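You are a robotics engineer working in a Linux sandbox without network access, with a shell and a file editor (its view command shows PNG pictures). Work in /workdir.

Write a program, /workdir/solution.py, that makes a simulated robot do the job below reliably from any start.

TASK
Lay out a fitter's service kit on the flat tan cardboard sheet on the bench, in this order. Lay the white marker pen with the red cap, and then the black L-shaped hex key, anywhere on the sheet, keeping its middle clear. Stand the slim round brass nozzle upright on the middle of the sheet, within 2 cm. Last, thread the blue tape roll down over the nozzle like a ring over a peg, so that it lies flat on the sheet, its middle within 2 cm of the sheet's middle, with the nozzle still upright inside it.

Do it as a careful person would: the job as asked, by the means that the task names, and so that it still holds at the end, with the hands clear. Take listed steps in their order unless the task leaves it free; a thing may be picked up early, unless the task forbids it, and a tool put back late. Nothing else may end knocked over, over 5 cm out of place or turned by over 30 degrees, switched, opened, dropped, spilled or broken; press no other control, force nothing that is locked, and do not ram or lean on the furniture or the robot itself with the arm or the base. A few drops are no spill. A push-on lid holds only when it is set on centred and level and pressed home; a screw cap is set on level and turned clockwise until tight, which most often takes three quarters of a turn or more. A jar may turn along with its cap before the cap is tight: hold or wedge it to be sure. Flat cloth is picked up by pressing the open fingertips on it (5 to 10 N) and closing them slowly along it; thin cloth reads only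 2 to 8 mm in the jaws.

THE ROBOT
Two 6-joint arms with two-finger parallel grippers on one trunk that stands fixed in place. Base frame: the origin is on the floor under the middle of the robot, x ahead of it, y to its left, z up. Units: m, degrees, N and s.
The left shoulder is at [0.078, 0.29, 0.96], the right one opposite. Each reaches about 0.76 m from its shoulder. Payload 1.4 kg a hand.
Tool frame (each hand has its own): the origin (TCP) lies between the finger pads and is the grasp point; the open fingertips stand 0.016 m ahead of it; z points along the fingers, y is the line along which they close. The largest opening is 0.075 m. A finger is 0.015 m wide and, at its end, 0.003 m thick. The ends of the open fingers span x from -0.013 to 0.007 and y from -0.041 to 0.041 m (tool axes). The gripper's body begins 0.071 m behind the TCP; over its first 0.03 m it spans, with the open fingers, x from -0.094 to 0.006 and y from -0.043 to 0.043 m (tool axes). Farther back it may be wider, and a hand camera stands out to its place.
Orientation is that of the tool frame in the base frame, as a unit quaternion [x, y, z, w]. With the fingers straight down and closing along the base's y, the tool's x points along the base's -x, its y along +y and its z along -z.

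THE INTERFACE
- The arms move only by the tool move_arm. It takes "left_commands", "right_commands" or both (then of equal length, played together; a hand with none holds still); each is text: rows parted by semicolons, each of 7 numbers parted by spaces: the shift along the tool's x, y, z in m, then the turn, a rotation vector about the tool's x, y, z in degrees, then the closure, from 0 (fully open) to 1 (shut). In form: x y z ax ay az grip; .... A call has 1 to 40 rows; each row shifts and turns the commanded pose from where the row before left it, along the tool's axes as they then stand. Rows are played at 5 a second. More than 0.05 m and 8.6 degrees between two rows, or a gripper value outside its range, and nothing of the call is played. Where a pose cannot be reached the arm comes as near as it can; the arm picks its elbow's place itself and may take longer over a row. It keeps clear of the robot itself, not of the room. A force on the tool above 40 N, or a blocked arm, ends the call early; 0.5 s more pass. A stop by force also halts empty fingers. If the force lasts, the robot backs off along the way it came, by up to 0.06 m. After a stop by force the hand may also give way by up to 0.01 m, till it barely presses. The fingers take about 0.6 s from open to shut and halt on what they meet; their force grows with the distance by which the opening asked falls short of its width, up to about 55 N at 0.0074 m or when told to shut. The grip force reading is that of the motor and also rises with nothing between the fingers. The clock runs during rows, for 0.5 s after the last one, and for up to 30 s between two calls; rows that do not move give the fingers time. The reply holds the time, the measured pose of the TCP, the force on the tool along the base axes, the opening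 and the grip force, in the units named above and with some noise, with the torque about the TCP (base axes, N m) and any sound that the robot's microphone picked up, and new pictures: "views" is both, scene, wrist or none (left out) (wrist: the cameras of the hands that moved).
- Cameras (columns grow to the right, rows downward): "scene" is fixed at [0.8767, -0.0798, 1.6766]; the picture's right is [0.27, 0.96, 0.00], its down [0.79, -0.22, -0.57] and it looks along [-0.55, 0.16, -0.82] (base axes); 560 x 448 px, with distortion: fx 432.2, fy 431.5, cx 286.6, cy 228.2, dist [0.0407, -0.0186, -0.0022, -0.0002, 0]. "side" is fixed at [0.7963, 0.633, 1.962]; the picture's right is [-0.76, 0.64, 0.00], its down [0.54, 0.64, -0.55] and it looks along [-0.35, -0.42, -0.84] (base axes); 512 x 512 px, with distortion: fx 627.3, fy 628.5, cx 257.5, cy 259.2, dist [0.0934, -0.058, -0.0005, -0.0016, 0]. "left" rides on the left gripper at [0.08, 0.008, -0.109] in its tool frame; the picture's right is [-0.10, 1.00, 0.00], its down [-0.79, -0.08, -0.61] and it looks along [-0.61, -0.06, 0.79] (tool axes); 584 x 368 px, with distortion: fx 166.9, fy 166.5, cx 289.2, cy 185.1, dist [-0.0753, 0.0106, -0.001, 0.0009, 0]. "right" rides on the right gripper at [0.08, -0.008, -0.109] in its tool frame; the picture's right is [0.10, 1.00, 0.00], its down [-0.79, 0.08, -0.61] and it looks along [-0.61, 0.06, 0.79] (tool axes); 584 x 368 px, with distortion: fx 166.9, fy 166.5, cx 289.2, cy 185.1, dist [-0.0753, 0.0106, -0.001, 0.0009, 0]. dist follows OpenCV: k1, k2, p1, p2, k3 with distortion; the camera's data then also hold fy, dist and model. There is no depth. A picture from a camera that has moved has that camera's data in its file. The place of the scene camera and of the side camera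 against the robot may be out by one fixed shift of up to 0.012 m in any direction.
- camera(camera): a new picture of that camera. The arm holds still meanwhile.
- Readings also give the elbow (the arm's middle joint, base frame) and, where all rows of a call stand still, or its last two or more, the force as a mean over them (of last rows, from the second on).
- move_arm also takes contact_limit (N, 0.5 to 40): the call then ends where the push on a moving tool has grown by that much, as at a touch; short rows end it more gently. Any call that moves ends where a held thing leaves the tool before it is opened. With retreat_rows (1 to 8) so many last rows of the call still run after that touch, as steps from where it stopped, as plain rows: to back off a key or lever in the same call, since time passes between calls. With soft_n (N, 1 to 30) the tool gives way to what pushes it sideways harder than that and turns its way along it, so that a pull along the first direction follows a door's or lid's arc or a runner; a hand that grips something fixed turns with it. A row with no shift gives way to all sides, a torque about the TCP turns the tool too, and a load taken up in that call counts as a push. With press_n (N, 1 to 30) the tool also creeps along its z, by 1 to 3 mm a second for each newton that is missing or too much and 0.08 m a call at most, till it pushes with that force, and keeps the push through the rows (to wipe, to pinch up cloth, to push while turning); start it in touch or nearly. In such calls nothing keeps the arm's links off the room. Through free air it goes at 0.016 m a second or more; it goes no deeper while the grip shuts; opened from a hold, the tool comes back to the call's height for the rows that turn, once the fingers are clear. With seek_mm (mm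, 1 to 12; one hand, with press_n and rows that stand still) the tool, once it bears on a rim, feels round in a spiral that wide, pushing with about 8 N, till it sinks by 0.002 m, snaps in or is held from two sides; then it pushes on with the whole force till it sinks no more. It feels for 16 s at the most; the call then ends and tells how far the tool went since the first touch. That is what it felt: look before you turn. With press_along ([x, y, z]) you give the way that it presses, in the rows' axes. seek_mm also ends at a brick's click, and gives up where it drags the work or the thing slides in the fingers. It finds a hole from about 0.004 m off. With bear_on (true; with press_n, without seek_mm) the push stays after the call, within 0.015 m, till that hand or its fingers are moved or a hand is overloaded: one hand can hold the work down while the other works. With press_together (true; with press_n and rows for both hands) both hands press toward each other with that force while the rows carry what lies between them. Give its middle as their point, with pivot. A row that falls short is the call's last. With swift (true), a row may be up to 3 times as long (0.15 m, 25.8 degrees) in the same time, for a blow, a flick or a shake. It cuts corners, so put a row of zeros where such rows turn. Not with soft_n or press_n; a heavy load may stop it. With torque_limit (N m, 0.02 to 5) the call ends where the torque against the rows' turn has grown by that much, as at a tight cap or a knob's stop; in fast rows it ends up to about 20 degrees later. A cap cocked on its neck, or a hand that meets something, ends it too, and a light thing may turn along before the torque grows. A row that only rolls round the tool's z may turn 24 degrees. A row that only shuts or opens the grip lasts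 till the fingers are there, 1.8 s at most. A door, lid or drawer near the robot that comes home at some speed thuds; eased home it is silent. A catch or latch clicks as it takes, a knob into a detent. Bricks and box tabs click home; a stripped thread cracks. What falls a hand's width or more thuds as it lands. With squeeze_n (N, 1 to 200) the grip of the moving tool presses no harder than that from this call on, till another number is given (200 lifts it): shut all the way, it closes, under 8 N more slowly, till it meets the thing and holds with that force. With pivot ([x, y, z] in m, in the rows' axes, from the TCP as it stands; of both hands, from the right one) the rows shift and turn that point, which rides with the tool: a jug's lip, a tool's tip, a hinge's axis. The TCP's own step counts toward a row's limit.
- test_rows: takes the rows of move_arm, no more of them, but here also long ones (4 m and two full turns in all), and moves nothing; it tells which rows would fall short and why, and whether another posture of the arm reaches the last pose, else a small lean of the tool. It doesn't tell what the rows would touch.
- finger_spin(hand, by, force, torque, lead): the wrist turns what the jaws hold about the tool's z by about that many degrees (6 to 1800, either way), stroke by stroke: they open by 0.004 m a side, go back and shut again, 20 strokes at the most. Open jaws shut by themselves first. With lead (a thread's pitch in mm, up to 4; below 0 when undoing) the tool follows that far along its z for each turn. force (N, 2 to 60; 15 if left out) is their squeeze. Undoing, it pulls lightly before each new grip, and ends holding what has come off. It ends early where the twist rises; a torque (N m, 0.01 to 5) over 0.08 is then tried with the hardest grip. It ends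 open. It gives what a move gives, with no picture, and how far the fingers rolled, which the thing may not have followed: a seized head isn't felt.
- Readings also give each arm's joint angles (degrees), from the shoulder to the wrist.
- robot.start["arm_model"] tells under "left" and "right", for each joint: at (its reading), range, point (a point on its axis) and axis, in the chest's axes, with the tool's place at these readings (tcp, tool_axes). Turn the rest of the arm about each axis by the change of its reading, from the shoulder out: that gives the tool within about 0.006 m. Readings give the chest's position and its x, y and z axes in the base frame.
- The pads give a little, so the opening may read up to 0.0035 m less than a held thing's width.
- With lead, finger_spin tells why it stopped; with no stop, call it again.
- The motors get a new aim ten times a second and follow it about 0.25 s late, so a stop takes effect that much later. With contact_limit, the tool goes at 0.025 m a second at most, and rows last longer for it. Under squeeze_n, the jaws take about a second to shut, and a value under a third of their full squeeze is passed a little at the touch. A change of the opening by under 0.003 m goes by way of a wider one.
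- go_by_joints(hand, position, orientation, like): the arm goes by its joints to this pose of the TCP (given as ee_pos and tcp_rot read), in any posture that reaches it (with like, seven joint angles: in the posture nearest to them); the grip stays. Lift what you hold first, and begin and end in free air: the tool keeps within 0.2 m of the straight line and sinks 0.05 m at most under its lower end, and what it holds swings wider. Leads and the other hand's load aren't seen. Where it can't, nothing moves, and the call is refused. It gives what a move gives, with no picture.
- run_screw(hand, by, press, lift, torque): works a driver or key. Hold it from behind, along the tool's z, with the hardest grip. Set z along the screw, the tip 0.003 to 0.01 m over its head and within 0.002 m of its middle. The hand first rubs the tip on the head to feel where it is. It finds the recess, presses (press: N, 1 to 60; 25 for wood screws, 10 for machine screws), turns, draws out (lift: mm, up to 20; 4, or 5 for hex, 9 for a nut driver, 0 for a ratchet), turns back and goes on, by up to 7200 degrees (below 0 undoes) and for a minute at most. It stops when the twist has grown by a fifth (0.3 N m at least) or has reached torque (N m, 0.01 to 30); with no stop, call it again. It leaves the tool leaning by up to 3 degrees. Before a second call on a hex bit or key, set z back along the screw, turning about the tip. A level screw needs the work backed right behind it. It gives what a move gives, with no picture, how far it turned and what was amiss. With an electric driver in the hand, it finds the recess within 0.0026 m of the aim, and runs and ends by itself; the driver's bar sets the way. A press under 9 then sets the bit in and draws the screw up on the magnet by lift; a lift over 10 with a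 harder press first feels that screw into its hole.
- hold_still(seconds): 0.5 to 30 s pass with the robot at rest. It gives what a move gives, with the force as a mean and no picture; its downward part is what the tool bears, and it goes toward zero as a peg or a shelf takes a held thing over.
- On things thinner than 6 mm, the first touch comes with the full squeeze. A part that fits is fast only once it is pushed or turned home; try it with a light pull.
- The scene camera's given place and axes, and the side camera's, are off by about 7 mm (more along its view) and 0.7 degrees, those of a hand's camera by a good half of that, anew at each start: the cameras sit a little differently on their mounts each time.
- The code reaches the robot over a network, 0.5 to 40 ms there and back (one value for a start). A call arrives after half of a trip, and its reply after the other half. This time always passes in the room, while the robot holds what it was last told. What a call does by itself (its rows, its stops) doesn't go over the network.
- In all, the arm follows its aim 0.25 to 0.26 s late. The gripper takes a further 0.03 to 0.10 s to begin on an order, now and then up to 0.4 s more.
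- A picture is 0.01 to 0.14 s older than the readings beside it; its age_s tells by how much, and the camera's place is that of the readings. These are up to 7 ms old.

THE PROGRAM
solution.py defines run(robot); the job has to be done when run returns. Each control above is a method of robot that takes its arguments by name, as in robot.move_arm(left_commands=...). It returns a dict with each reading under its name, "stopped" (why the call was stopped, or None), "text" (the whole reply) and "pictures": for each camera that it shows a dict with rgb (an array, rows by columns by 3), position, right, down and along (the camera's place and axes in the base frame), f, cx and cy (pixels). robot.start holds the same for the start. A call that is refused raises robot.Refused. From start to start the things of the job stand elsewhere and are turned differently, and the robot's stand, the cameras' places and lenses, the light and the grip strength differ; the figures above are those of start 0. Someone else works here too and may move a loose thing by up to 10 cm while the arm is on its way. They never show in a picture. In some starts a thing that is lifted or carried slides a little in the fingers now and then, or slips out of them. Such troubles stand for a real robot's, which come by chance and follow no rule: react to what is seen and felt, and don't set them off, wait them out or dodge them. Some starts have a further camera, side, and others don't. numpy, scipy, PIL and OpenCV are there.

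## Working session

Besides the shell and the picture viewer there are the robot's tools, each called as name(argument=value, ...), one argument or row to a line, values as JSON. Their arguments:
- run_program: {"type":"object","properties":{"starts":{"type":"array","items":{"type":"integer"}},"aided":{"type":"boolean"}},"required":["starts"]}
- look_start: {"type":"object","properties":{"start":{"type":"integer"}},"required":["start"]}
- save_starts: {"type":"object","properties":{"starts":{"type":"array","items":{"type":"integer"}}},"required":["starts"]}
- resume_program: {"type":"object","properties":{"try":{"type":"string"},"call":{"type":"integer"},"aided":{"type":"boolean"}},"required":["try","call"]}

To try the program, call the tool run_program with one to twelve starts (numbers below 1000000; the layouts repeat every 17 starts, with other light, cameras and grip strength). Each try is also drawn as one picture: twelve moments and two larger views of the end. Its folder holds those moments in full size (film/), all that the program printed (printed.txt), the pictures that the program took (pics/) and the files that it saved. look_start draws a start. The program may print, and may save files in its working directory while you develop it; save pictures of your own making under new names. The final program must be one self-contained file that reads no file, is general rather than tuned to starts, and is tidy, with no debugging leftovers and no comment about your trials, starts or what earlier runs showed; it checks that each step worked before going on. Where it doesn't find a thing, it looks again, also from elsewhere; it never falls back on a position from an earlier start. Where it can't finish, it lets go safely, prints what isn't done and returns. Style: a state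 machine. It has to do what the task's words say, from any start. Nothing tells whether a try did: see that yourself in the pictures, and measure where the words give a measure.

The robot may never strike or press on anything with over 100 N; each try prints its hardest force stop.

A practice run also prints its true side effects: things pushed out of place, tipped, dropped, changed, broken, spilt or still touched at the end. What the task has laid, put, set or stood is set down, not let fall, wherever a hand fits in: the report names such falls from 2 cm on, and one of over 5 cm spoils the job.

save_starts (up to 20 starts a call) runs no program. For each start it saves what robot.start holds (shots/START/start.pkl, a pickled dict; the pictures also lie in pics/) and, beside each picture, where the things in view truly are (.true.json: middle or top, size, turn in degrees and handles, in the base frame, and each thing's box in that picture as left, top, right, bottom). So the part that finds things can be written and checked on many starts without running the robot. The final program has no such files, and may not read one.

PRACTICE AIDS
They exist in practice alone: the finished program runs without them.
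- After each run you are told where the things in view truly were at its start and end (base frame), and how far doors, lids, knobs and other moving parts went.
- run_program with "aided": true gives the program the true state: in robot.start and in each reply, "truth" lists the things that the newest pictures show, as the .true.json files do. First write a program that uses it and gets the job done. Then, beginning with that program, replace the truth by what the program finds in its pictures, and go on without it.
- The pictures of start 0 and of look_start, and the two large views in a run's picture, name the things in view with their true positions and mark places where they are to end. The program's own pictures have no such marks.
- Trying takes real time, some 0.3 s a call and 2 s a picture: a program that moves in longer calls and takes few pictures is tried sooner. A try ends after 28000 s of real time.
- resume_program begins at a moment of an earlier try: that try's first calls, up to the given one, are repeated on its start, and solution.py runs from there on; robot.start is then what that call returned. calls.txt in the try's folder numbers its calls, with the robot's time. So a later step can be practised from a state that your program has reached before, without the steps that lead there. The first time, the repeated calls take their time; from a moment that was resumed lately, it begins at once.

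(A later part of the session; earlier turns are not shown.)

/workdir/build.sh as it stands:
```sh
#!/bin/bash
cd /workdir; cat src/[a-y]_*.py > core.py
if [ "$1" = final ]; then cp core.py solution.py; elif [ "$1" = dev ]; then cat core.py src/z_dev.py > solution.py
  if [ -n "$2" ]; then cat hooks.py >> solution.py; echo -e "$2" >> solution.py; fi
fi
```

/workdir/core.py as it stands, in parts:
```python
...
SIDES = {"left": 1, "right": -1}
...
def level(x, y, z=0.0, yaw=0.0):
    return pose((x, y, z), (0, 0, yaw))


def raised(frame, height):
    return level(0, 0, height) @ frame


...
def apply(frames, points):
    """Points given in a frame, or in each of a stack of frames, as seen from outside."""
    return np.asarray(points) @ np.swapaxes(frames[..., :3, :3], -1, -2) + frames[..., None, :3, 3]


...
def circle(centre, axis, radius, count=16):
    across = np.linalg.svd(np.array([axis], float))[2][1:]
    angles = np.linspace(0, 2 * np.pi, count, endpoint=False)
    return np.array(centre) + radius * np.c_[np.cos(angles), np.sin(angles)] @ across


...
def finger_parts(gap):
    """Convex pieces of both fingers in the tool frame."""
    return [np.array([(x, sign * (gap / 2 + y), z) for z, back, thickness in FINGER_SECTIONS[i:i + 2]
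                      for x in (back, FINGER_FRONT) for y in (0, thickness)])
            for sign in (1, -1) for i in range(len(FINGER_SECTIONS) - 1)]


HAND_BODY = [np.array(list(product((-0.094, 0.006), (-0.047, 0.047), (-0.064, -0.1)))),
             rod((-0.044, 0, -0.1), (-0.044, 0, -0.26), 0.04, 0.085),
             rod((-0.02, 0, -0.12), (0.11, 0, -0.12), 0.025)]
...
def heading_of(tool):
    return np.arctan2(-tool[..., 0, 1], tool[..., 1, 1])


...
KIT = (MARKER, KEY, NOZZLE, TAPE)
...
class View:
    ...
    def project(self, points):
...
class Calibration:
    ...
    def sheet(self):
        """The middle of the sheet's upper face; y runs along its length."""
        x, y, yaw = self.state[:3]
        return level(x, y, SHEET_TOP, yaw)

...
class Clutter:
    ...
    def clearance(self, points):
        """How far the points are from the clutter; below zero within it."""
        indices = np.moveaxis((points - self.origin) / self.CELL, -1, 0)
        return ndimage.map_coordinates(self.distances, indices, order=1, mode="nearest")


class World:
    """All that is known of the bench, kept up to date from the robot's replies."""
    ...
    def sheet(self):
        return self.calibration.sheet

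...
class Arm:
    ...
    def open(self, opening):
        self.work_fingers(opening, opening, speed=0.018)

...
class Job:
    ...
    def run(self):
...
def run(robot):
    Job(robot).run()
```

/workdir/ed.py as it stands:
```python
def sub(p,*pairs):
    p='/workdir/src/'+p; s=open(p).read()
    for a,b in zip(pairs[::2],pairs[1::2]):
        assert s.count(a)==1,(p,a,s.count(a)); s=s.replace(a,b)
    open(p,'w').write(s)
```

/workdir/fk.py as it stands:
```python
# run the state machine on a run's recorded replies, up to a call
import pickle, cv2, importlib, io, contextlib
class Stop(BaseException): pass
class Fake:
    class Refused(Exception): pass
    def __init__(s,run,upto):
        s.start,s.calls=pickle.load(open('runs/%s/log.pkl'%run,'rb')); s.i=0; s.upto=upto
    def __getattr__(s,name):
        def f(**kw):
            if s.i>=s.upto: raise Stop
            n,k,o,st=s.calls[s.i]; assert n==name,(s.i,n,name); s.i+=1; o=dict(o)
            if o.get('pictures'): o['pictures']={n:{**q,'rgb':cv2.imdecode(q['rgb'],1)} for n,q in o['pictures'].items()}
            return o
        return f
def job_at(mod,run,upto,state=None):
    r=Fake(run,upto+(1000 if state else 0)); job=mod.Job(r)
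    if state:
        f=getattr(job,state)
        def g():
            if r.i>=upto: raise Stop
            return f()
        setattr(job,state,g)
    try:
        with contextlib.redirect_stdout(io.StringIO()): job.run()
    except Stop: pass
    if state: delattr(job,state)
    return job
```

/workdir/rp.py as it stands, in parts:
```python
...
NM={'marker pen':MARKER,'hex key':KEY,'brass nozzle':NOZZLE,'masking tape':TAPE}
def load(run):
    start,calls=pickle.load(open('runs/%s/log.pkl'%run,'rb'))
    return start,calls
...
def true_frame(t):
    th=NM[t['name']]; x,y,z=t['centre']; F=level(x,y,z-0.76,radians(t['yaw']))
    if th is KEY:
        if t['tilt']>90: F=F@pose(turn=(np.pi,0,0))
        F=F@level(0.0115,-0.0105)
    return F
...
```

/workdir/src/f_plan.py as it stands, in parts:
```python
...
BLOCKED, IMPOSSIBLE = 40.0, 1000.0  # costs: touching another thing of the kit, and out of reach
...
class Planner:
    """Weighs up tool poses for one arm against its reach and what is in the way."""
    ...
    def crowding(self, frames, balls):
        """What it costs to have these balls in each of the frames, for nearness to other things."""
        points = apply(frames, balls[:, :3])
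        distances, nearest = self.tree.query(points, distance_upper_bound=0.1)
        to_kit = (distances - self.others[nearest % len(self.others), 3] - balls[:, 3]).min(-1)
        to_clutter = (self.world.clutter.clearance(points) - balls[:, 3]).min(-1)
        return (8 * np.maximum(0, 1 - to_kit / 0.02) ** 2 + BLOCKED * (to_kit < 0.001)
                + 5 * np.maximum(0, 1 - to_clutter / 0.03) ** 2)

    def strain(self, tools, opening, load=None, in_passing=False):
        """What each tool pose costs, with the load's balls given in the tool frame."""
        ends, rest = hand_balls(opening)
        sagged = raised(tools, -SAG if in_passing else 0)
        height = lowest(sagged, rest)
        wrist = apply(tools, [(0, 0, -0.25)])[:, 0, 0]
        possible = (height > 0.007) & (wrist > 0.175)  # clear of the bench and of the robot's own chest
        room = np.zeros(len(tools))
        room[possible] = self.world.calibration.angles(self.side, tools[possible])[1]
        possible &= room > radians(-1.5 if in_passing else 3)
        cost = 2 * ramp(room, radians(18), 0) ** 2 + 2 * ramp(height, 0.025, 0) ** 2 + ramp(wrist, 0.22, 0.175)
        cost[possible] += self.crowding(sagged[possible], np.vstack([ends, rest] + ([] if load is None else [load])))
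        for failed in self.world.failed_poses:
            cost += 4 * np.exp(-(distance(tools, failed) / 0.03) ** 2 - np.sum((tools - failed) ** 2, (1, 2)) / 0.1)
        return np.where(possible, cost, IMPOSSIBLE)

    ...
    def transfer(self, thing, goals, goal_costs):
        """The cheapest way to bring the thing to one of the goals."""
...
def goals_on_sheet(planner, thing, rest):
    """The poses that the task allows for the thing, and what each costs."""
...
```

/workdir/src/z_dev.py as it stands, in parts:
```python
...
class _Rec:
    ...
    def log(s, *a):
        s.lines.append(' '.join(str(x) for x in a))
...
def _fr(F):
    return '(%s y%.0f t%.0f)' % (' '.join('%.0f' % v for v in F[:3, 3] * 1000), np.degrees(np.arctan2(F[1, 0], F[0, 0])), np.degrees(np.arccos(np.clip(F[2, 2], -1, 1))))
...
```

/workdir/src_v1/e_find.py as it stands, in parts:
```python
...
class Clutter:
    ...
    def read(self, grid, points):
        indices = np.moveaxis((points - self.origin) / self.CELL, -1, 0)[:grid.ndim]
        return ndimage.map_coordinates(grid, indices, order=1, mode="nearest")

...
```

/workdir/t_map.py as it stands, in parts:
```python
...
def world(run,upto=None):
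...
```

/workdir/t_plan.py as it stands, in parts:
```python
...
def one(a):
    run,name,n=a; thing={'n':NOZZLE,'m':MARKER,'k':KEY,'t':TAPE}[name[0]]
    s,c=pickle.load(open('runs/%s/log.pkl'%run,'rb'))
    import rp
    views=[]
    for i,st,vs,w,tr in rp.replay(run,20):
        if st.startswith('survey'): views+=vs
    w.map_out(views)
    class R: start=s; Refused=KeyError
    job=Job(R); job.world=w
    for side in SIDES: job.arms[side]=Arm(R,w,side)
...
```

```bash
cd /workdir && cp final_017.py solution.py; for r in runs/018_*; do grep -E "(approach|descend|grasp|carry|set_down|release) tap|inspect" $r/log.txt | cut -c1-200 | sed 's/ [0-9]*s cpu[0-9.]* / /'; done; grep " bra " runs/018_start109/log.txt | cut -c1-200; ls runs/018_start109/pics | tr '\n' ' ' | cut -c1-1500; cat t_map.py
```

```text
#135 approach tap l at(403 249 12 y11 t0) TRUE(403 250 12 y173 t0) -> DESCEND
#138 descend tap l at(404 248 12 y11 t0) TRUE(403 250 12 y173 t0) -> GRASP
#142 grasp tap l tool(388 294 68 h12 t20 r0) off[-2.  1. 46.] gap 16.4 held(402 249 56 y12 t1) TRUE(401 251 57 y174 t1) INH[-0.  2. -1.] -> CARRY
#146 carry tap l tool(455 50 104 h10 t20 r1) off[-2.  3. 77.] gap 16.3 held(467 4 91 y10 t1) TRUE(468 7 93 y172 t1) INH[-2.  2. -1.] -> SET_DOWN
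#154 set_down tap l tool(456 47 26 h10 t20 r0) off[-1.  0. -2.] gap 16.3 held(468 2 14 y10 t0) -> RELEASE
#162 release tap l at(465 5 16 y21 t0) sheet(469 -1 3 y-0 t0) TRUE(466 7 15 y172 t0) -> CHOOSE
#168 inspect  l sheet(469 -1 3 y-0 t0)tap(464 7 16 y47 t0) mar(468 109 12 y-166 t0) bra(472 -6 28 y5 t0) hex(467 -111 6 y179 t0) -> DONE
#120 approach tap r at(445 159 13 y37 t0) TRUE(445 155 12 y175 t0) -> DESCEND
#128 descend tap r at(445 159 13 y37 t0) TRUE(445 155 12 y175 t0) -> GRASP
#131 grasp tap r tool(410 191 59 h37 t29 r-0) off[-2. -2. 37.] gap 16.2 held(442 156 51 y37 t1) TRUE(438 152 50 y173 t2) INH[ 6. -1. -2.] -> CARRY
#135 carry tap r tool(418 -84 100 h41 t29 r0) off[-3.  2. 76.] gap 16.1 held(453 -116 91 y41 t1) TRUE(451 -115 92 y177 t2) INH[ 1.  2. -1.] -> SET_DOWN
#142 set_down tap r tool(422 -85 24 h41 t30 r0) off[ 1.  1. -0.] gap 16.1 held(457 -117 15 y41 t0) -> RELEASE
#148 release tap r at(455 -116 16 y55 t0) sheet(459 -119 3 y1 t0) TRUE(455 -118 15 y177 t0) -> CHOOSE
#154 inspect  r sheet(458 -119 3 y1 t0)tap(455 -116 16 y60 t0) mar(454 -10 12 y16 t0) bra(460 -119 28 y-17 t0) hex(455 -229 6 y-29 t0) -> DONE
#125 approach tap l at(447 195 13 y87 t0) TRUE(450 200 12 y-90 t0) -> DESCEND
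#128 descend tap l at(448 194 13 y87 t0) TRUE(450 200 12 y-90 t0) -> GRASP
#132 grasp tap l tool(400 204 63 h-93 t40 r-1) off[-1. -1. 42.] gap 18.9 held(447 195 54 y87 t1) TRUE(449 202 54 y-88 t1) INH[ 6.  2. -5.] -> CARRY
#136 carry tap l tool(416 -42 102 h-90 t40 r-0) off[-2.  3. 78.] gap 18.9 held(463 -49 94 y90 t1) TRUE(465 -42 94 y-85 t0) INH[ 5.  2. -5.] -> SET_DOWN
#145 set_down tap l tool(418 -46 22 h-90 t40 r-0) off[-0. -0. -2.] gap 18.9 held(465 -52 14 y90 t0) -> RELEASE
#153 release tap l at(461 -46 16 y90 t0) sheet(467 -50 3 y0 t0) TRUE(463 -43 15 y-85 t0) -> CHOOSE
#159 inspect  l sheet(466 -50 3 y0 t0)tap(459 -44 16 y90 t0) mar(469 60 12 y165 t0) bra(469 -49 28 y-0 t0) hex(464 -163 6 y180 t0) -> DONE
#101 119s cpu0.3 plan bra r target(584 -313 25 h-37 t35 r0) open 0.050 -> APPROACH
#106 125s cpu0.9 approach bra r at(587 -318 25 y-37 t0) TRUE(592 -317 25 y0 t0) -> DESCEND
#109 129s cpu0.1 descend bra r at(586 -318 25 y-37 t0) TRUE(592 -317 25 y0 t0) -> GRASP
#112 133s cpu0.2 grasp bra r tool(576 -314 61 h-37 t34 r-0) off[-4. -0. 37.] gap 20.9 held(583 -319 64 y-37 t1) TRUE(587 -318 63 y1 t1) INH[-2.  3.  3.] -> CARRY
#116 138s cpu0.6 carry bra r tool(461 5 62 h-40 t34 r-0) off[-2.  1. 37.] gap 20.9 held(467 0 65 y-40 t1) TRUE(471 -2 62 y-3 t1) INH[-2.  1.  5.] -> SET_DOWN
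#124 147s cpu0.0 set_down bra r tool(464 3 27 h-40 t35 r-0) off[ 0. -1.  3.] gap 20.9 held(470 -2 31 y-40 t0) -> RELEASE
#129 152s cpu0.6 release bra r at(472 -4 28 y-38 t0) sheet(470 -1 3 y-0 t0) TRUE(473 -3 28 y-2 t0) -> CHOOSE
000_left.json 000_left.png 000_right.json 000_right.png 000_scene.json 000_scene.png 000_side.json 000_side.png 003_right.json 003_right.png 006_right.json 006_right.png 008_right.json 008_right.png 012_left.json 012_left.png 015_left.json 015_left.png 017_left.json 017_left.png 020_scene.json 020_scene.png 021_side.json 021_side.png 024_scene.json 024_scene.png 025_side.json 025_side.png 026_left.json 026_left.png 029_left.json 029_left.png 041_left.json 041_left.png 044_scene.json 044_scene.png 045_side.json 045_side.png 046_left.json 046_left.png 060_scene.json 060_scene.png 061_side.json 061_side.png 062_left.json 062_left.png 067_scene.json 067_scene.png 068_side.json 068_side.png 069_right.json 069_right.png 072_right.json 072_right.png 076_scene.json 076_scene.png 077_side.json 077_side.png 078_right.json 078_right.png 080_scene.json 080_scene.png 081_side.json 081_side.png 082_right.json 082_right.png 085_right.json 085_right.png 095_right.json 095_right.png 098_scene.json 098_scene.png 099_side.json 099_side.png 100_right.json 100_right.png 116_scene.json 116_scene.png 117_side.json 117_side.png 118_right.json 118_right.png 121_scene.json 121_scene.png 122_side.json 122_side.png 123_right.json 123_right.png 126_right.json 126_right.png 130_right.json 130_right.png 132_scene.json 132_scene.png 133_side.json 133_side.png 134_right.json 134_right.png 146_scene.json 146_scene.png 147_side.json 147_side.png 148_right.json 148_right.png 153_scene.json 153_scene.png 154_sid
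from rp import *
def world(run,upto=None):
    views=[]
    for i,st,vs,w,tr in replay(run,upto or 10**9):
        if st.startswith('survey'):
            views+=vs
            if vs[0].name not in SIDES:
                w.map_out(views)
                if not upto: break
    return w,views,tr
if __name__=='__main__':
    ims=[]
    for run in sys.argv[1:]:
        w,views,tr=world(run); S=w.clutter.solid
        H=(S*np.arange(1,S.shape[2]+1)).max(2); im=cv2.applyColorMap((H*19).astype(np.uint8),cv2.COLORMAP_JET); k=6
        im=cv2.resize(im,None,fx=k,fy=k,interpolation=cv2.INTER_NEAREST)
        for t in tr.values():
            if 'size' in t:
                P=apply(level(*t['centre'],radians(t['yaw'])),np.array([(-1,-1,0),(1,-1,0),(1,1,0),(-1,1,0)])*np.array(t['size'])/2)
                cv2.polylines(im,[(((P[:,:2]-WORK_AREA[0])/0.01+0.5)*k)[:,::-1].astype(np.int32)],True,(255,255,255),1)
        ims.append(im[15*k:])
    cv2.imwrite('v/a.png',np.vstack(ims))
```

```bash
cd /workdir && export OMP_NUM_THREADS=1 OPENBLAS_NUM_THREADS=1 && python t_map.py 018_start109 && python - <<'EOF'
import cv2, numpy as np
p='/workdir/runs/018_start109/pics/'
a=cv2.imread(p+'122_side.png'); b=cv2.imread(p+'123_right.png'); c=cv2.imread(p+'126_right.png'); s=cv2.imread(p+'020_scene.png'); s2=cv2.imread(p+'121_scene.png')
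m=cv2.imread('/workdir/v/a.png')
def fit(im,w,h):
    o=np.zeros((h,w,3),np.uint8); k=min(w/im.shape[1],h/im.shape[0]); r=cv2.resize(im,None,fx=k,fy=k,interpolation=cv2.INTER_CUBIC)[:h,:w]; o[:r.shape[0],:r.shape[1]]=r; return o
top=np.hstack([b,c]); mid=np.hstack([fit(s[270:448,40:300],584,368),fit(s2[200:448,0:360],584,368)])
cv2.imwrite('/workdir/v/b.png',np.vstack([top,mid,fit(m,1168,280)]))
EOF
```

```text
(no output)
```

View /workdir/v/b.png

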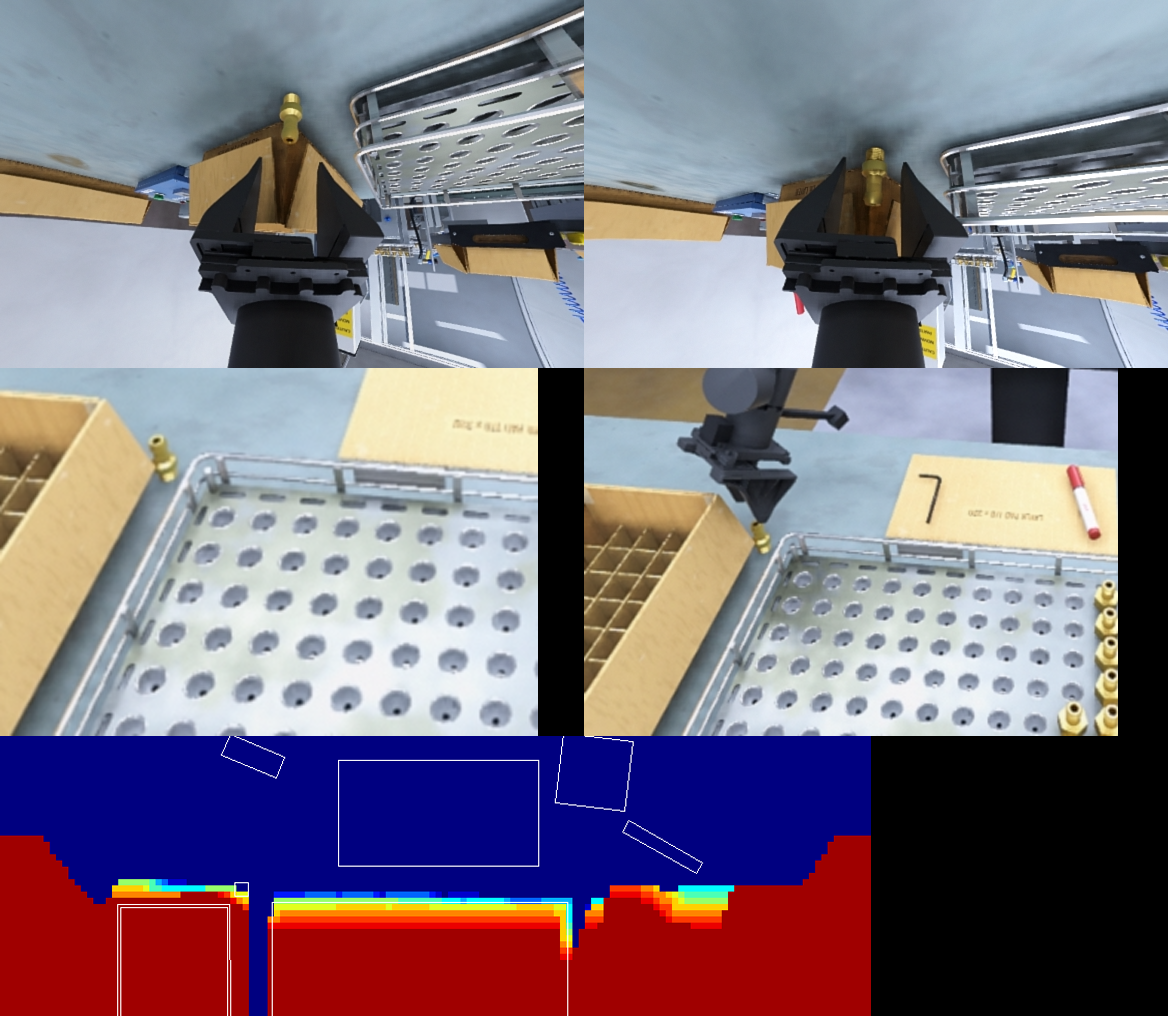

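```bash
cd /workdir && export OMP_NUM_THREADS=1 OPENBLAS_NUM_THREADS=1 && cat t_grip.py && python - <<'EOF'
import pickle
s,c=pickle.load(open('runs/018_start109/log.pkl','rb'))
seen={}
for i,(n,k,o,st) in enumerate(c):
    for t in o.get('truth') or []:
        if 'carton' in t['name'] or 'tray' in t['name'] or 'basket' in t['name']:
            key=(t['name'],str(t.get('centre')))
            if key not in seen: seen[key]=1; print(i,st,{k:v for k,v in t.items() if k not in ('box','boxes')})
EOF
```

```text
# chosen grips against the true carton and tray
from t_map import *
import glob,os
from multiprocessing import Pool
def boxd(P,t,grow=(0,0,0)):
    q=abs(apply(inv(level(t['centre'][0],t['centre'][1],t['centre'][2]-.76,radians(t['yaw']))),P))-np.array(t['size'])/2-grow
    return norm(np.maximum(q,0),axis=1)+np.minimum(q.max(1),0)
def one(run):
    w,views,tr=world(run); out=run[:3]+run[9:]+':'
    for k,th in NM.items():
        if th not in w.places: w.places[th]=true_frame(tr[k]); out+=' (unseen)'
        if w.places[th][0,3]<w.sheet[0,3]+.04: continue
        goals=goals_on_sheet(Planner(w,ignoring={th}),th,th.rests[0])
        t=min((Planner(w,s,{th}).transfer(th,*goals) for s in SIDES),key=lambda t:t.cost); T=t.pick
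        b=np.vstack(hand_balls(t.grip.opening)); P=np.vstack([apply(raised(T,h),b[:,:3]) for h in (0,.02,.04,.06)]); r=np.tile(b[:,3],4)
        d=[(boxd(P,tr[n],g)-r).min()*1000 if n in tr else 99 for n,g in (('bench carton',(.015,.015,0)),('checked parts tray',(0,0,0)))]
        if min(d)<25: out+=' %s h%.0f t%.0f o%.0f c%.0f carton %.0f tray %.0f;'%(th.name[:3],np.degrees(heading_of(T)),np.degrees(np.arctan2(-T[2,0],-T[2,2])),t.grip.opening*1000,t.cost,*d)
    return out
runs=[os.path.basename(d) for d in sorted(glob.glob('runs/0*')) if int(os.path.basename(d)[:3])>=9 and int(d.split('t')[-1])%17 in (4,7,12,15,16)]
with Pool(2) as P:
    for r in P.imap(one,runs): print(r)
0 survey: {'name': 'bench carton front flap', 'centre': [0.604, -0.425, 0.84], 'handles': [[0.598, -0.425, 0.812]], 'moves': 'turns', 'axis': [0.0, -1.0, 0.0], 'pivot': [0.613, -0.425, 0.883], 'now': 258.0, 'shut_open': [0.0, 240.0]}
1 survey: {'name': 'checked parts tray', 'centre': [0.77, -0.03, 0.793], 'size': [0.476, 0.316, 0.066], 'yaw': -90.0, 'tilt': 0, 'foot_top_z': [0.76, 0.826]}
3 survey: {'name': 'bench carton left flap', 'centre': [0.78, -0.322, 0.844], 'handles': [[0.78, -0.315, 0.816]], 'moves': 'turns', 'axis': [-1.0, 0.0, 0.0], 'pivot': [0.78, -0.333, 0.887], 'now': 255.0, 'shut_open': [0.0, 240.0]}
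3 survey: {'name': 'bench carton', 'centre': [0.78, -0.425, 0.822], 'size': [0.18, 0.33, 0.125], 'yaw': -90.0, 'tilt': 0, 'foot_top_z': [0.76, 0.885]}
5 survey: {'name': 'bench carton right flap', 'centre': [0.78, -0.528, 0.844], 'handles': [[0.78, -0.536, 0.816]], 'moves': 'turns', 'axis': [1.0, 0.0, 0.0], 'pivot': [0.78, -0.517, 0.887], 'now': 255.0, 'shut_open': [0.0, 240.0]}
109 grasp:brass nozzle {'name': 'bench carton front flap', 'centre': [0.605, -0.424, 0.84], 'handles': [[0.599, -0.424, 0.812]], 'moves': 'turns', 'axis': [0.0, -1.0, 0.0], 'pivot': [0.614, -0.424, 0.883], 'now': 258.2, 'shut_open': [0.0, 240.0]}
109 grasp:brass nozzle {'name': 'bench carton left flap', 'centre': [0.781, -0.322, 0.844], 'handles': [[0.781, -0.314, 0.816]], 'moves': 'turns', 'axis': [-1.0, 0.0, 0.0], 'pivot': [0.781, -0.333, 0.887], 'now': 255.0, 'shut_open': [0.0, 240.0]}
109 grasp:brass nozzle {'name': 'bench carton', 'centre': [0.781, -0.425, 0.822], 'size': [0.18, 0.33, 0.125], 'yaw': -90.0, 'tilt': 0, 'foot_top_z': [0.76, 0.885]}
```

```bash
cd /workdir && export OMP_NUM_THREADS=1 OPENBLAS_NUM_THREADS=1 && cat > t_grip2.py <<'EOF'
# chosen grips against the true carton, flaps and tray; worlds are cached
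from t_map import *
import glob,os,pickle
from multiprocessing import Pool
def boxd(P,t):
    q=abs(apply(inv(level(t['centre'][0],t['centre'][1],t['centre'][2]-.76,radians(t['yaw']))),P))-np.array(t['size'])/2
    return norm(np.maximum(q,0),axis=1)+np.minimum(q.max(1),0)
def flapd(P,t,half):
    p=np.array(t['pivot'])-(0,0,.76); c=np.array(t['centre'])-(0,0,.76); a=np.array(t['axis']); d=c-p; L=norm(d); d=d/L; n=np.cross(a,d)
    q=abs((P-c)@np.array([a,d,n]).T)-(half,L,.002); return norm(np.maximum(q,0),axis=1)+np.minimum(q.max(1),0)
def edges(parts): return np.vstack([np.linspace(a,b,7) for p in parts for i,a in enumerate(p) for b in p[:i]])
def one(run):
    f='/tmp/w_%s.pkl'%run
    if not os.path.exists(f):
        w,views,tr=world(run); s,c=pickle.load(open('runs/%s/log.pkl'%run,'rb')); T={}
        for n,k,o,st in c[:25]:
            for t in o.get('truth') or []: T.setdefault(t['name'],t)
        pickle.dump((w,tr,T),open(f,'wb'))
    w,tr,TT=pickle.load(open(f,'rb')); out='%s L%d:'%(run[:3]+run[9:],int(run[9:])%17)
    for k,th in NM.items():
        if th not in w.places: w.places[th]=true_frame(tr[k]); out+=' (unseen)'
        if w.places[th][0,3]<w.sheet[0,3]+.04: continue
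        goals=goals_on_sheet(Planner(w,ignoring={th}),th,th.rests[0])
        t=min((Planner(w,s,{th}).transfer(th,*goals) for s in SIDES),key=lambda t:t.cost); T=t.pick
        T=level(*(true_frame(tr[k])-w.places[th])[:2,3])@T; ds=[]
        for pts in (edges(finger_parts(t.grip.opening)),edges(HAND_BODY[:1])):
            P=np.vstack([apply(raised(T,h),pts) for h in (0,.01,.02,.03,.04,.05,.06)])
            d=[boxd(P,TT[n]).min() for n in ('bench carton','checked parts tray') if n in TT]+[flapd(P,TT[n],h).min() for n,h in (('bench carton front flap',.09),('bench carton left flap',.165),('bench carton right flap',.165)) if n in TT]
            ds.append(min(d)*1000)
        if min(ds)<25: out+=' %s h%.0f t%.0f o%.0f c%.0f fing %.0f body %.0f;'%(th.name[:3],np.degrees(heading_of(T)),np.degrees(np.arctan2(-T[2,0],-T[2,2])),t.grip.opening*1000,t.cost,*ds)
    return out
runs=[os.path.basename(d) for d in sorted(glob.glob('runs/0*')) if int(os.path.basename(d)[:3])>=11 and int(d.split('t')[-1])%17 in (4,6,7,12,15,16) and os.path.exists(d+'/log.pkl')]
with Pool(2) as P:
    for r in sorted(P.map(one,runs),key=lambda r:r.split()[1]):
        if ';' in r: print(r)
EOF
timeout 560 python t_grip2.py > /tmp/g0.txt; cat > /tmp/e.py <<'EOF'
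from ed import sub
sub('f_plan.py',
'''        points = apply(frames, balls[:, :3])
        distances, nearest = self.tree.query(points, distance_upper_bound=0.1)
        to_kit = (distances - self.others[nearest % len(self.others), 3] - balls[:, 3]).min(-1)
        to_clutter = (self.world.clutter.clearance(points) - balls[:, 3]).min(-1)
        return (8 * np.maximum(0, 1 - to_kit / 0.02) ** 2 + BLOCKED * (to_kit < 0.001)
                + 5 * np.maximum(0, 1 - to_clutter / 0.03) ** 2)
''','''        distances, nearest = self.tree.query(apply(frames, balls[:, :3]), distance_upper_bound=0.1)
        gap = (distances - self.others[nearest % len(self.others), 3] - balls[:, 3]).min(-1)
        return 8 * np.maximum(0, 1 - gap / 0.02) ** 2 + BLOCKED * (gap < 0.001) + self.near_clutter(frames, balls)

    def near_clutter(self, frames, balls):
        gap = (self.world.clutter.clearance(apply(frames, balls[:, :3])) - balls[:, 3]).min(-1)
        return 5 * np.maximum(0, 1 - gap / 0.03) ** 2
''',
'''([] if load is None else [load])))
''','''([] if load is None else [load])))
        cost[possible] += 0.6 * self.near_clutter(sagged[possible], rest)  # even where the fingertips must go close
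''')
EOF
cp src/f_plan.py /tmp/f_plan_017.py; PYTHONPATH=/workdir python /tmp/e.py && ./build.sh && timeout 300 python t_grip2.py > /tmp/g1.txt; paste -d'|' /tmp/g0.txt <(cut -d: -f2 /tmp/g1.txt)
```

```text
01249 L15: (unseen) (unseen) (unseen) bra h-46 t40 o50 c13 fing 9 body 9; (unseen)| (unseen) (unseen) (unseen) bra h-46 t40 o50 c18 fing 9 body 9; (unseen)
01449 L15: (unseen) (unseen) (unseen) bra h-46 t40 o50 c13 fing 9 body 9; (unseen)| (unseen) (unseen) (unseen) bra h-46 t40 o50 c18 fing 9 body 9; (unseen)
01683 L15: (unseen) (unseen) (unseen) bra h-36 t45 o50 c11 fing 13 body 19; (unseen)| (unseen) (unseen) (unseen) bra h-36 t45 o50 c16 fing 13 body 19; (unseen)
01250 L16: (unseen) (unseen) (unseen) bra h-34 t45 o50 c6 fing 12 body 35; (unseen)| (unseen) (unseen) (unseen) bra h-44 t45 o50 c7 fing 8 body 33; (unseen)
01467 L16: (unseen) (unseen) (unseen) bra h-24 t40 o38 c17 fing 17 body 22; (unseen)| (unseen) (unseen) (unseen) bra h-4 t45 o50 c24 fing 12 body 24; (unseen)
01567 L16: (unseen) (unseen) (unseen) bra h-4 t45 o50 c14 fing 12 body 24; (unseen)| (unseen) (unseen) (unseen) bra h-4 t45 o50 c20 fing 12 body 24; (unseen)
01667 L16: (unseen) (unseen) (unseen) bra h-24 t40 o38 c16 fing 17 body 22; (unseen)| (unseen) (unseen) (unseen) bra h-4 t45 o50 c24 fing 12 body 24; (unseen)
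01684 L16: (unseen) (unseen) (unseen) bra h-24 t40 o50 c5 fing 15 body 22; (unseen)| (unseen) (unseen) (unseen) bra h-24 t45 o50 c6 fing 19 body 32; (unseen)
01221 L4: (unseen) (unseen) hex h43 t40 o30 c11 fing 21 body 15; (unseen) (unseen)| (unseen) (unseen) hex h43 t40 o20 c14 fing 24 body 15; (unseen) (unseen)
01355 L4: (unseen) (unseen) hex h43 t40 o30 c9 fing 21 body 15; (unseen) (unseen)| (unseen) (unseen) hex h43 t40 o20 c13 fing 24 body 15; (unseen) (unseen)
01421 L4: (unseen) (unseen) hex h43 t40 o30 c11 fing 21 body 15; (unseen) (unseen)| (unseen) (unseen) hex h-47 t30 o22 c23 fing 2 body 2; (unseen) (unseen)
01572 L4: (unseen) (unseen) hex h-47 t30 o22 c18 fing 2 body 2; (unseen) (unseen)| (unseen) (unseen) hex h-47 t30 o22 c23 fing 2 body 2; (unseen) (unseen)
01672 L4: (unseen) (unseen) hex h-47 t30 o22 c18 fing 2 body 2; (unseen) (unseen)| (unseen) (unseen) (unseen) bra h-30 t45 o50 c13 fing 8 body 16; (unseen)
01241 L7: (unseen) (unseen) (unseen) bra h-50 t35 o50 c10 fing 2 body 4; (unseen)| (unseen) (unseen) (unseen) bra h-50 t40 o50 c13 fing 2 body 9; (unseen)
01358 L7: (unseen) (unseen) (unseen) bra h-50 t35 o50 c10 fing 2 body 4; (unseen)| (unseen) (unseen) (unseen) bra h-30 t45 o50 c13 fing 8 body 16; (unseen)
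01441 L7: (unseen) (unseen) (unseen) bra h-50 t35 o50 c11 fing 2 body 4; (unseen)| (unseen) (unseen) (unseen) bra h-30 t45 o50 c13 fing 8 body 16; (unseen)
01541 L7: (unseen) (unseen) (unseen) bra h-50 t35 o50 c11 fing 2 body 4; (unseen)| (unseen) (unseen) (unseen) bra h-30 t45 o50 c13 fing 8 body 16; (unseen)
01641 L7: (unseen) (unseen) (unseen) bra h-40 t35 o50 c11 fing 5 body 6; (unseen)| (unseen) (unseen) (unseen) bra h-30 t40 o50 c9 fing 8 body 7; (unseen)
018109 L7: (unseen) (unseen) (unseen) bra h-40 t35 o50 c7 fing 5 body 6; (unseen)|
```

```bash
cd /workdir && export OMP_NUM_THREADS=1 OPENBLAS_NUM_THREADS=1 && python - <<'EOF'
s=open('t_grip2.py').read()
s=s.replace("    for k,th in NM.items():\n","    w.places={[k for k in KIT if k.name==t.name][0]:F for t,F in w.places.items()}\n    for k,th in NM.items():\n").replace("if ';' in r: print(r)","print(r)")
open('t_grip2.py','w').write(s)
EOF
cp src/f_plan.py /tmp/f_plan_new.py; cp /tmp/f_plan_017.py src/f_plan.py; ./build.sh; python t_grip2.py > /tmp/g0.txt; cp /tmp/f_plan_new.py src/f_plan.py; ./build.sh; python t_grip2.py > /tmp/g1.txt;  paste -d'|' /tmp/g0.txt <(cut -d: -f2 /tmp/g1.txt) | grep ';'
```

```text
01249 L15: bra h-39 t40 o50 c9 fing 12 body 9;| bra h-39 t45 o50 c13 fing 12 body 19;
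01449 L15: bra h-39 t40 o50 c9 fing 12 body 9;| bra h-39 t40 o50 c13 fing 12 body 9;
01683 L15: bra h-31 t45 o50 c10 fing 16 body 21;| bra h-31 t45 o50 c13 fing 16 body 21;
01250 L16: bra h-39 t45 o38 c2 fing 14 body 35;| bra h-39 t45 o38 c2 fing 14 body 35;
01467 L16: bra h-10 t45 o50 c11 fing 14 body 27;| bra h-10 t45 o50 c16 fing 14 body 27;
01567 L16: bra h-11 t45 o38 c9 fing 17 body 27;| bra h-11 t45 o38 c14 fing 17 body 27;
01667 L16: bra h-11 t45 o50 c11 fing 14 body 28;| bra h-11 t45 o38 c16 fing 17 body 28;
01684 L16: bra h-30 t35 o38 c3 fing 12 body 14;| bra h-30 t35 o38 c4 fing 12 body 14;
01221 L4: hex h43 t40 o20 c7 fing 24 body 15;| hex h43 t40 o20 c10 fing 24 body 15;
01355 L4: hex h44 t40 o20 c6 fing 24 body 15;| hex h44 t40 o20 c9 fing 24 body 15;
01421 L4: hex h43 t40 o20 c8 fing 24 body 15;| hex h43 t40 o20 c10 fing 24 body 15;
01572 L4:| hex h-47 t35 o22 c16 fing 13 body 11;
01672 L4:| hex h-47 t40 o22 c15 fing 24 body 22;
01241 L7: bra h-40 t30 o50 c9 fing 5 body 0;| bra h-40 t40 o50 c11 fing 6 body 8;
01358 L7: bra h-50 t40 o50 c8 fing 2 body 9;| bra h-50 t40 o50 c10 fing 2 body 9;
01441 L7: bra h-40 t30 o50 c9 fing 5 body 0;| bra h-40 t40 o50 c10 fing 6 body 8;
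01541 L7: bra h-40 t30 o50 c9 fing 5 body 0;| bra h-40 t40 o50 c11 fing 6 body 8;
01641 L7: bra h-30 t30 o50 c10 fing -1 body 3;| bra h-30 t45 o50 c12 fing 8 body 16;
018109 L7: bra h-30 t35 o50 c5 fing 7 body 4;| bra h-30 t40 o50 c6 fing 8 body 7;
```

```bash
cd /workdir && export OMP_NUM_THREADS=1 OPENBLAS_NUM_THREADS=1 && cmp solution.py final_017.py && echo "solution = final_017"; diff /tmp/f_plan_017.py src/f_plan.py; grep "plan hex" runs/016_start72/log.txt | cut -c1-150; grep -E "hex" runs/016_start72/log.txt | head -12 | cut -c1-190
```

```text
solution = final_017
78,83c78,84
<         points = apply(frames, balls[:, :3])
<         distances, nearest = self.tree.query(points, distance_upper_bound=0.1)
<         to_kit = (distances - self.others[nearest % len(self.others), 3] - balls[:, 3]).min(-1)
<         to_clutter = (self.world.clutter.clearance(points) - balls[:, 3]).min(-1)
<         return (8 * np.maximum(0, 1 - to_kit / 0.02) ** 2 + BLOCKED * (to_kit < 0.001)
<                 + 5 * np.maximum(0, 1 - to_clutter / 0.03) ** 2)
---
>         distances, nearest = self.tree.query(apply(frames, balls[:, :3]), distance_upper_bound=0.1)
>         gap = (distances - self.others[nearest % len(self.others), 3] - balls[:, 3]).min(-1)
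>         return 8 * np.maximum(0, 1 - gap / 0.02) ** 2 + BLOCKED * (gap < 0.001) + self.near_clutter(frames, balls)
> 
>     def near_clutter(self, frames, balls):
>         gap = (self.world.clutter.clearance(apply(frames, balls[:, :3])) - balls[:, 3]).min(-1)
>         return 5 * np.maximum(0, 1 - gap / 0.03) ** 2
96a98
>         cost[possible] += 0.6 * self.near_clutter(sagged[possible], rest)  # even where the fingertips must go close
#69 90s cpu1.5 plan hex l target(469 259 15 h46 t40 r0) open 0.030 -> APPROACH
#86 116s cpu0.3 plan hex r target(613 -401 16 h-46 t25 r-0) open 0.022 -> APPROACH
#96 128s cpu0.3 plan hex r target(594 -466 16 h-137 t-10 r0) open 0.020 -> APPROACH
#122 163s cpu0.2 plan hex r target(504 -268 16 h-61 t20 r0) open 0.030 -> APPROACH
#15 28s cpu2.8 survey  l sheet(522 -103 3 y-6 t0)tap(510 168 13 y4 t0) mar(483 320 9 y-131 t0) bra(543 -297 25 y-0 t0) hex(603 -446 2 y43 t0) -> CHOOSE
#69 90s cpu1.5 plan hex l target(469 259 15 h46 t40 r0) open 0.030 -> APPROACH
#72 95s cpu0.6 approach hex l  TRUE(610 -447 2 y43 t0) -> SEARCH
#86 116s cpu2.4 search hex r sheet(522 -103 3 y-6 t0)tap(508 169 13 y11 t0) bra(540 -297 25 y-3 t0) mar(530 9 12 y159 t0) hex(605 -441 3 y44 t0) -> CHOOSE
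#86 116s cpu0.3 plan hex r target(613 -401 16 h-46 t25 r-0) open 0.022 -> APPROACH
#89 120s cpu0.5 approach hex r at(606 -448 3 y44 t0) TRUE(610 -447 2 y43 t0) -> DESCEND
#92 125s cpu0.0 descend hex r at(606 -448 3 y44 t0) TRUE(610 -447 2 y43 t0) -> TROUBLE the hand is held up
#96 128s cpu0.6 recover hex r at(607 -448 3 y43 t0) TRUE(610 -447 2 y43 t0) -> CHOOSE
#96 128s cpu0.3 plan hex r target(594 -466 16 h-137 t-10 r0) open 0.020 -> APPROACH
#99 135s cpu0.8 approach hex r at(597 -444 3 y44 t0) TRUE(610 -447 2 y43 t0) -> DESCEND
#104 140s cpu0.1 descend hex r at(603 -448 3 y43 t0) TRUE(610 -447 2 y43 t0) -> GRASP
#118 160s cpu0.4 grasp hex r tool(522 -280 120 h-61 t-10 r-2) off[ 16. -61.  99.] gap 0.1 held(507 -264 104 y119 t2) TRUE(608 -444 50 y43 t26) INH[-212.    3.   19.] -> TROUBLE TEST drop
```

```bash
cd /workdir && export OMP_NUM_THREADS=1 OPENBLAS_NUM_THREADS=1 && cat > /tmp/t.py <<'EOF'
import sys; sys.path.insert(0,'/workdir')
import fk, sol_016 as C, numpy as np, cv2
old=C.World.sight; R=fk.Fake('016_start72',75); ims=[]
def sight(s,th,views):
    r=old(s,th,views)
    if th is C.KEY:
        print(R.i,[v.name for v in views][:3], None if r is None else (C._fr(r.frame),round(float(r.likeness),2),round(float(r.visible),2),round(float(r.weight),2),r.view.name))
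        if r is not None and r.frame[1,3]>0:
            v=r.view; p=v.project(r.frame[:3,3]).astype(int); im=v.rgb[...,::-1].astype(np.uint8).copy(); im2=im.copy()
            for q in v.project(C.apply(r.frame,th.probes)): cv2.circle(im2,tuple(int(x) for x in q),1,(0,0,255),-1)
            ims.append(np.hstack([im,im2]))
    return r
C.World.sight=sight
try: C.run(R,save=False)
except fk.Stop: pass
cv2.imwrite('/workdir/v/b.png',np.vstack(ims[:2]))
EOF
python /tmp/t.py 2>&1 | tail -14
```

```text
15 ['right', 'right', 'right'] ('(603 -446 2 y43 t0)', 0.97, 1.0, 0.4, 'right')
18 ['scene', 'left'] None
GRASP: TEST drop
37 ['scene', 'left'] None
40 ['scene', 'left'] ('(488 272 2 y-134 t0)', 0.87, 0.9, 0.22, 'scene')
56 ['scene', 'left'] None
69 ['scene', 'left'] None
72 ['scene', 'left'] None
```

View /workdir/v/b.png

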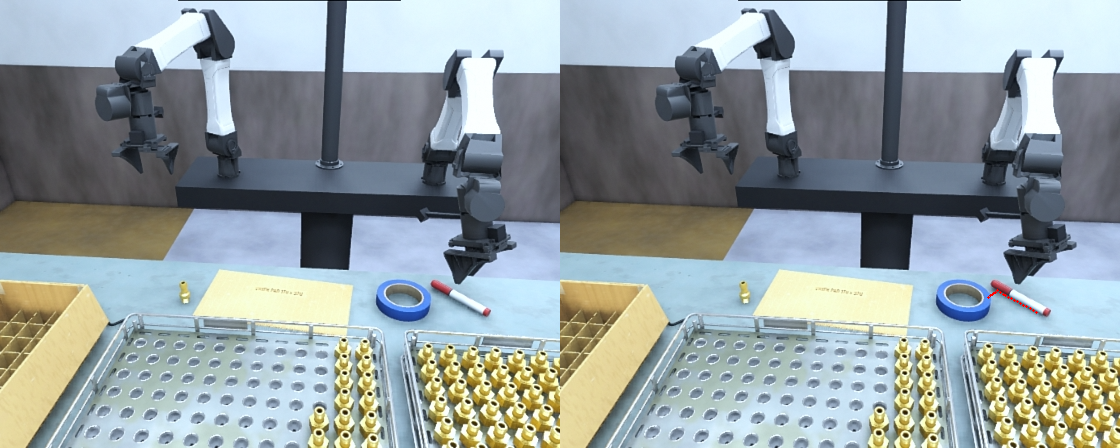

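```bash
cd /workdir && export OMP_NUM_THREADS=1 OPENBLAS_NUM_THREADS=1 && timeout 500 python t_plan.py m,k,n,t 8 016_start67 016_start41 016_start72 016_start83 2>&1 | cut -c1-200; ./build.sh final && cp solution.py final_019.py
```

```text
016_start67 m {'r': 2, 'l': 3} []
016_start67 k {'r': 7} []
016_start67 n {'r': 6} []
016_start67 t {'l': 1, 'r': 1} []
016_start41 m {'l': 6} []
016_start41 k {'r': 7} []
016_start41 n {'r': 6, 'l': 1} []
016_start41 t {'l': 3} []
016_start72 m {'l': 3, 'r': 2} []
016_start72 k {'r': 7} []
016_start72 n {'r': 6} []
016_start72 t {'r': 5} []
016_start83 m {'r': 2, 'l': 1} []
016_start83 k {'r': 7} []
016_start83 n {'r': 5} []
016_start83 t {'r': 1} []
```

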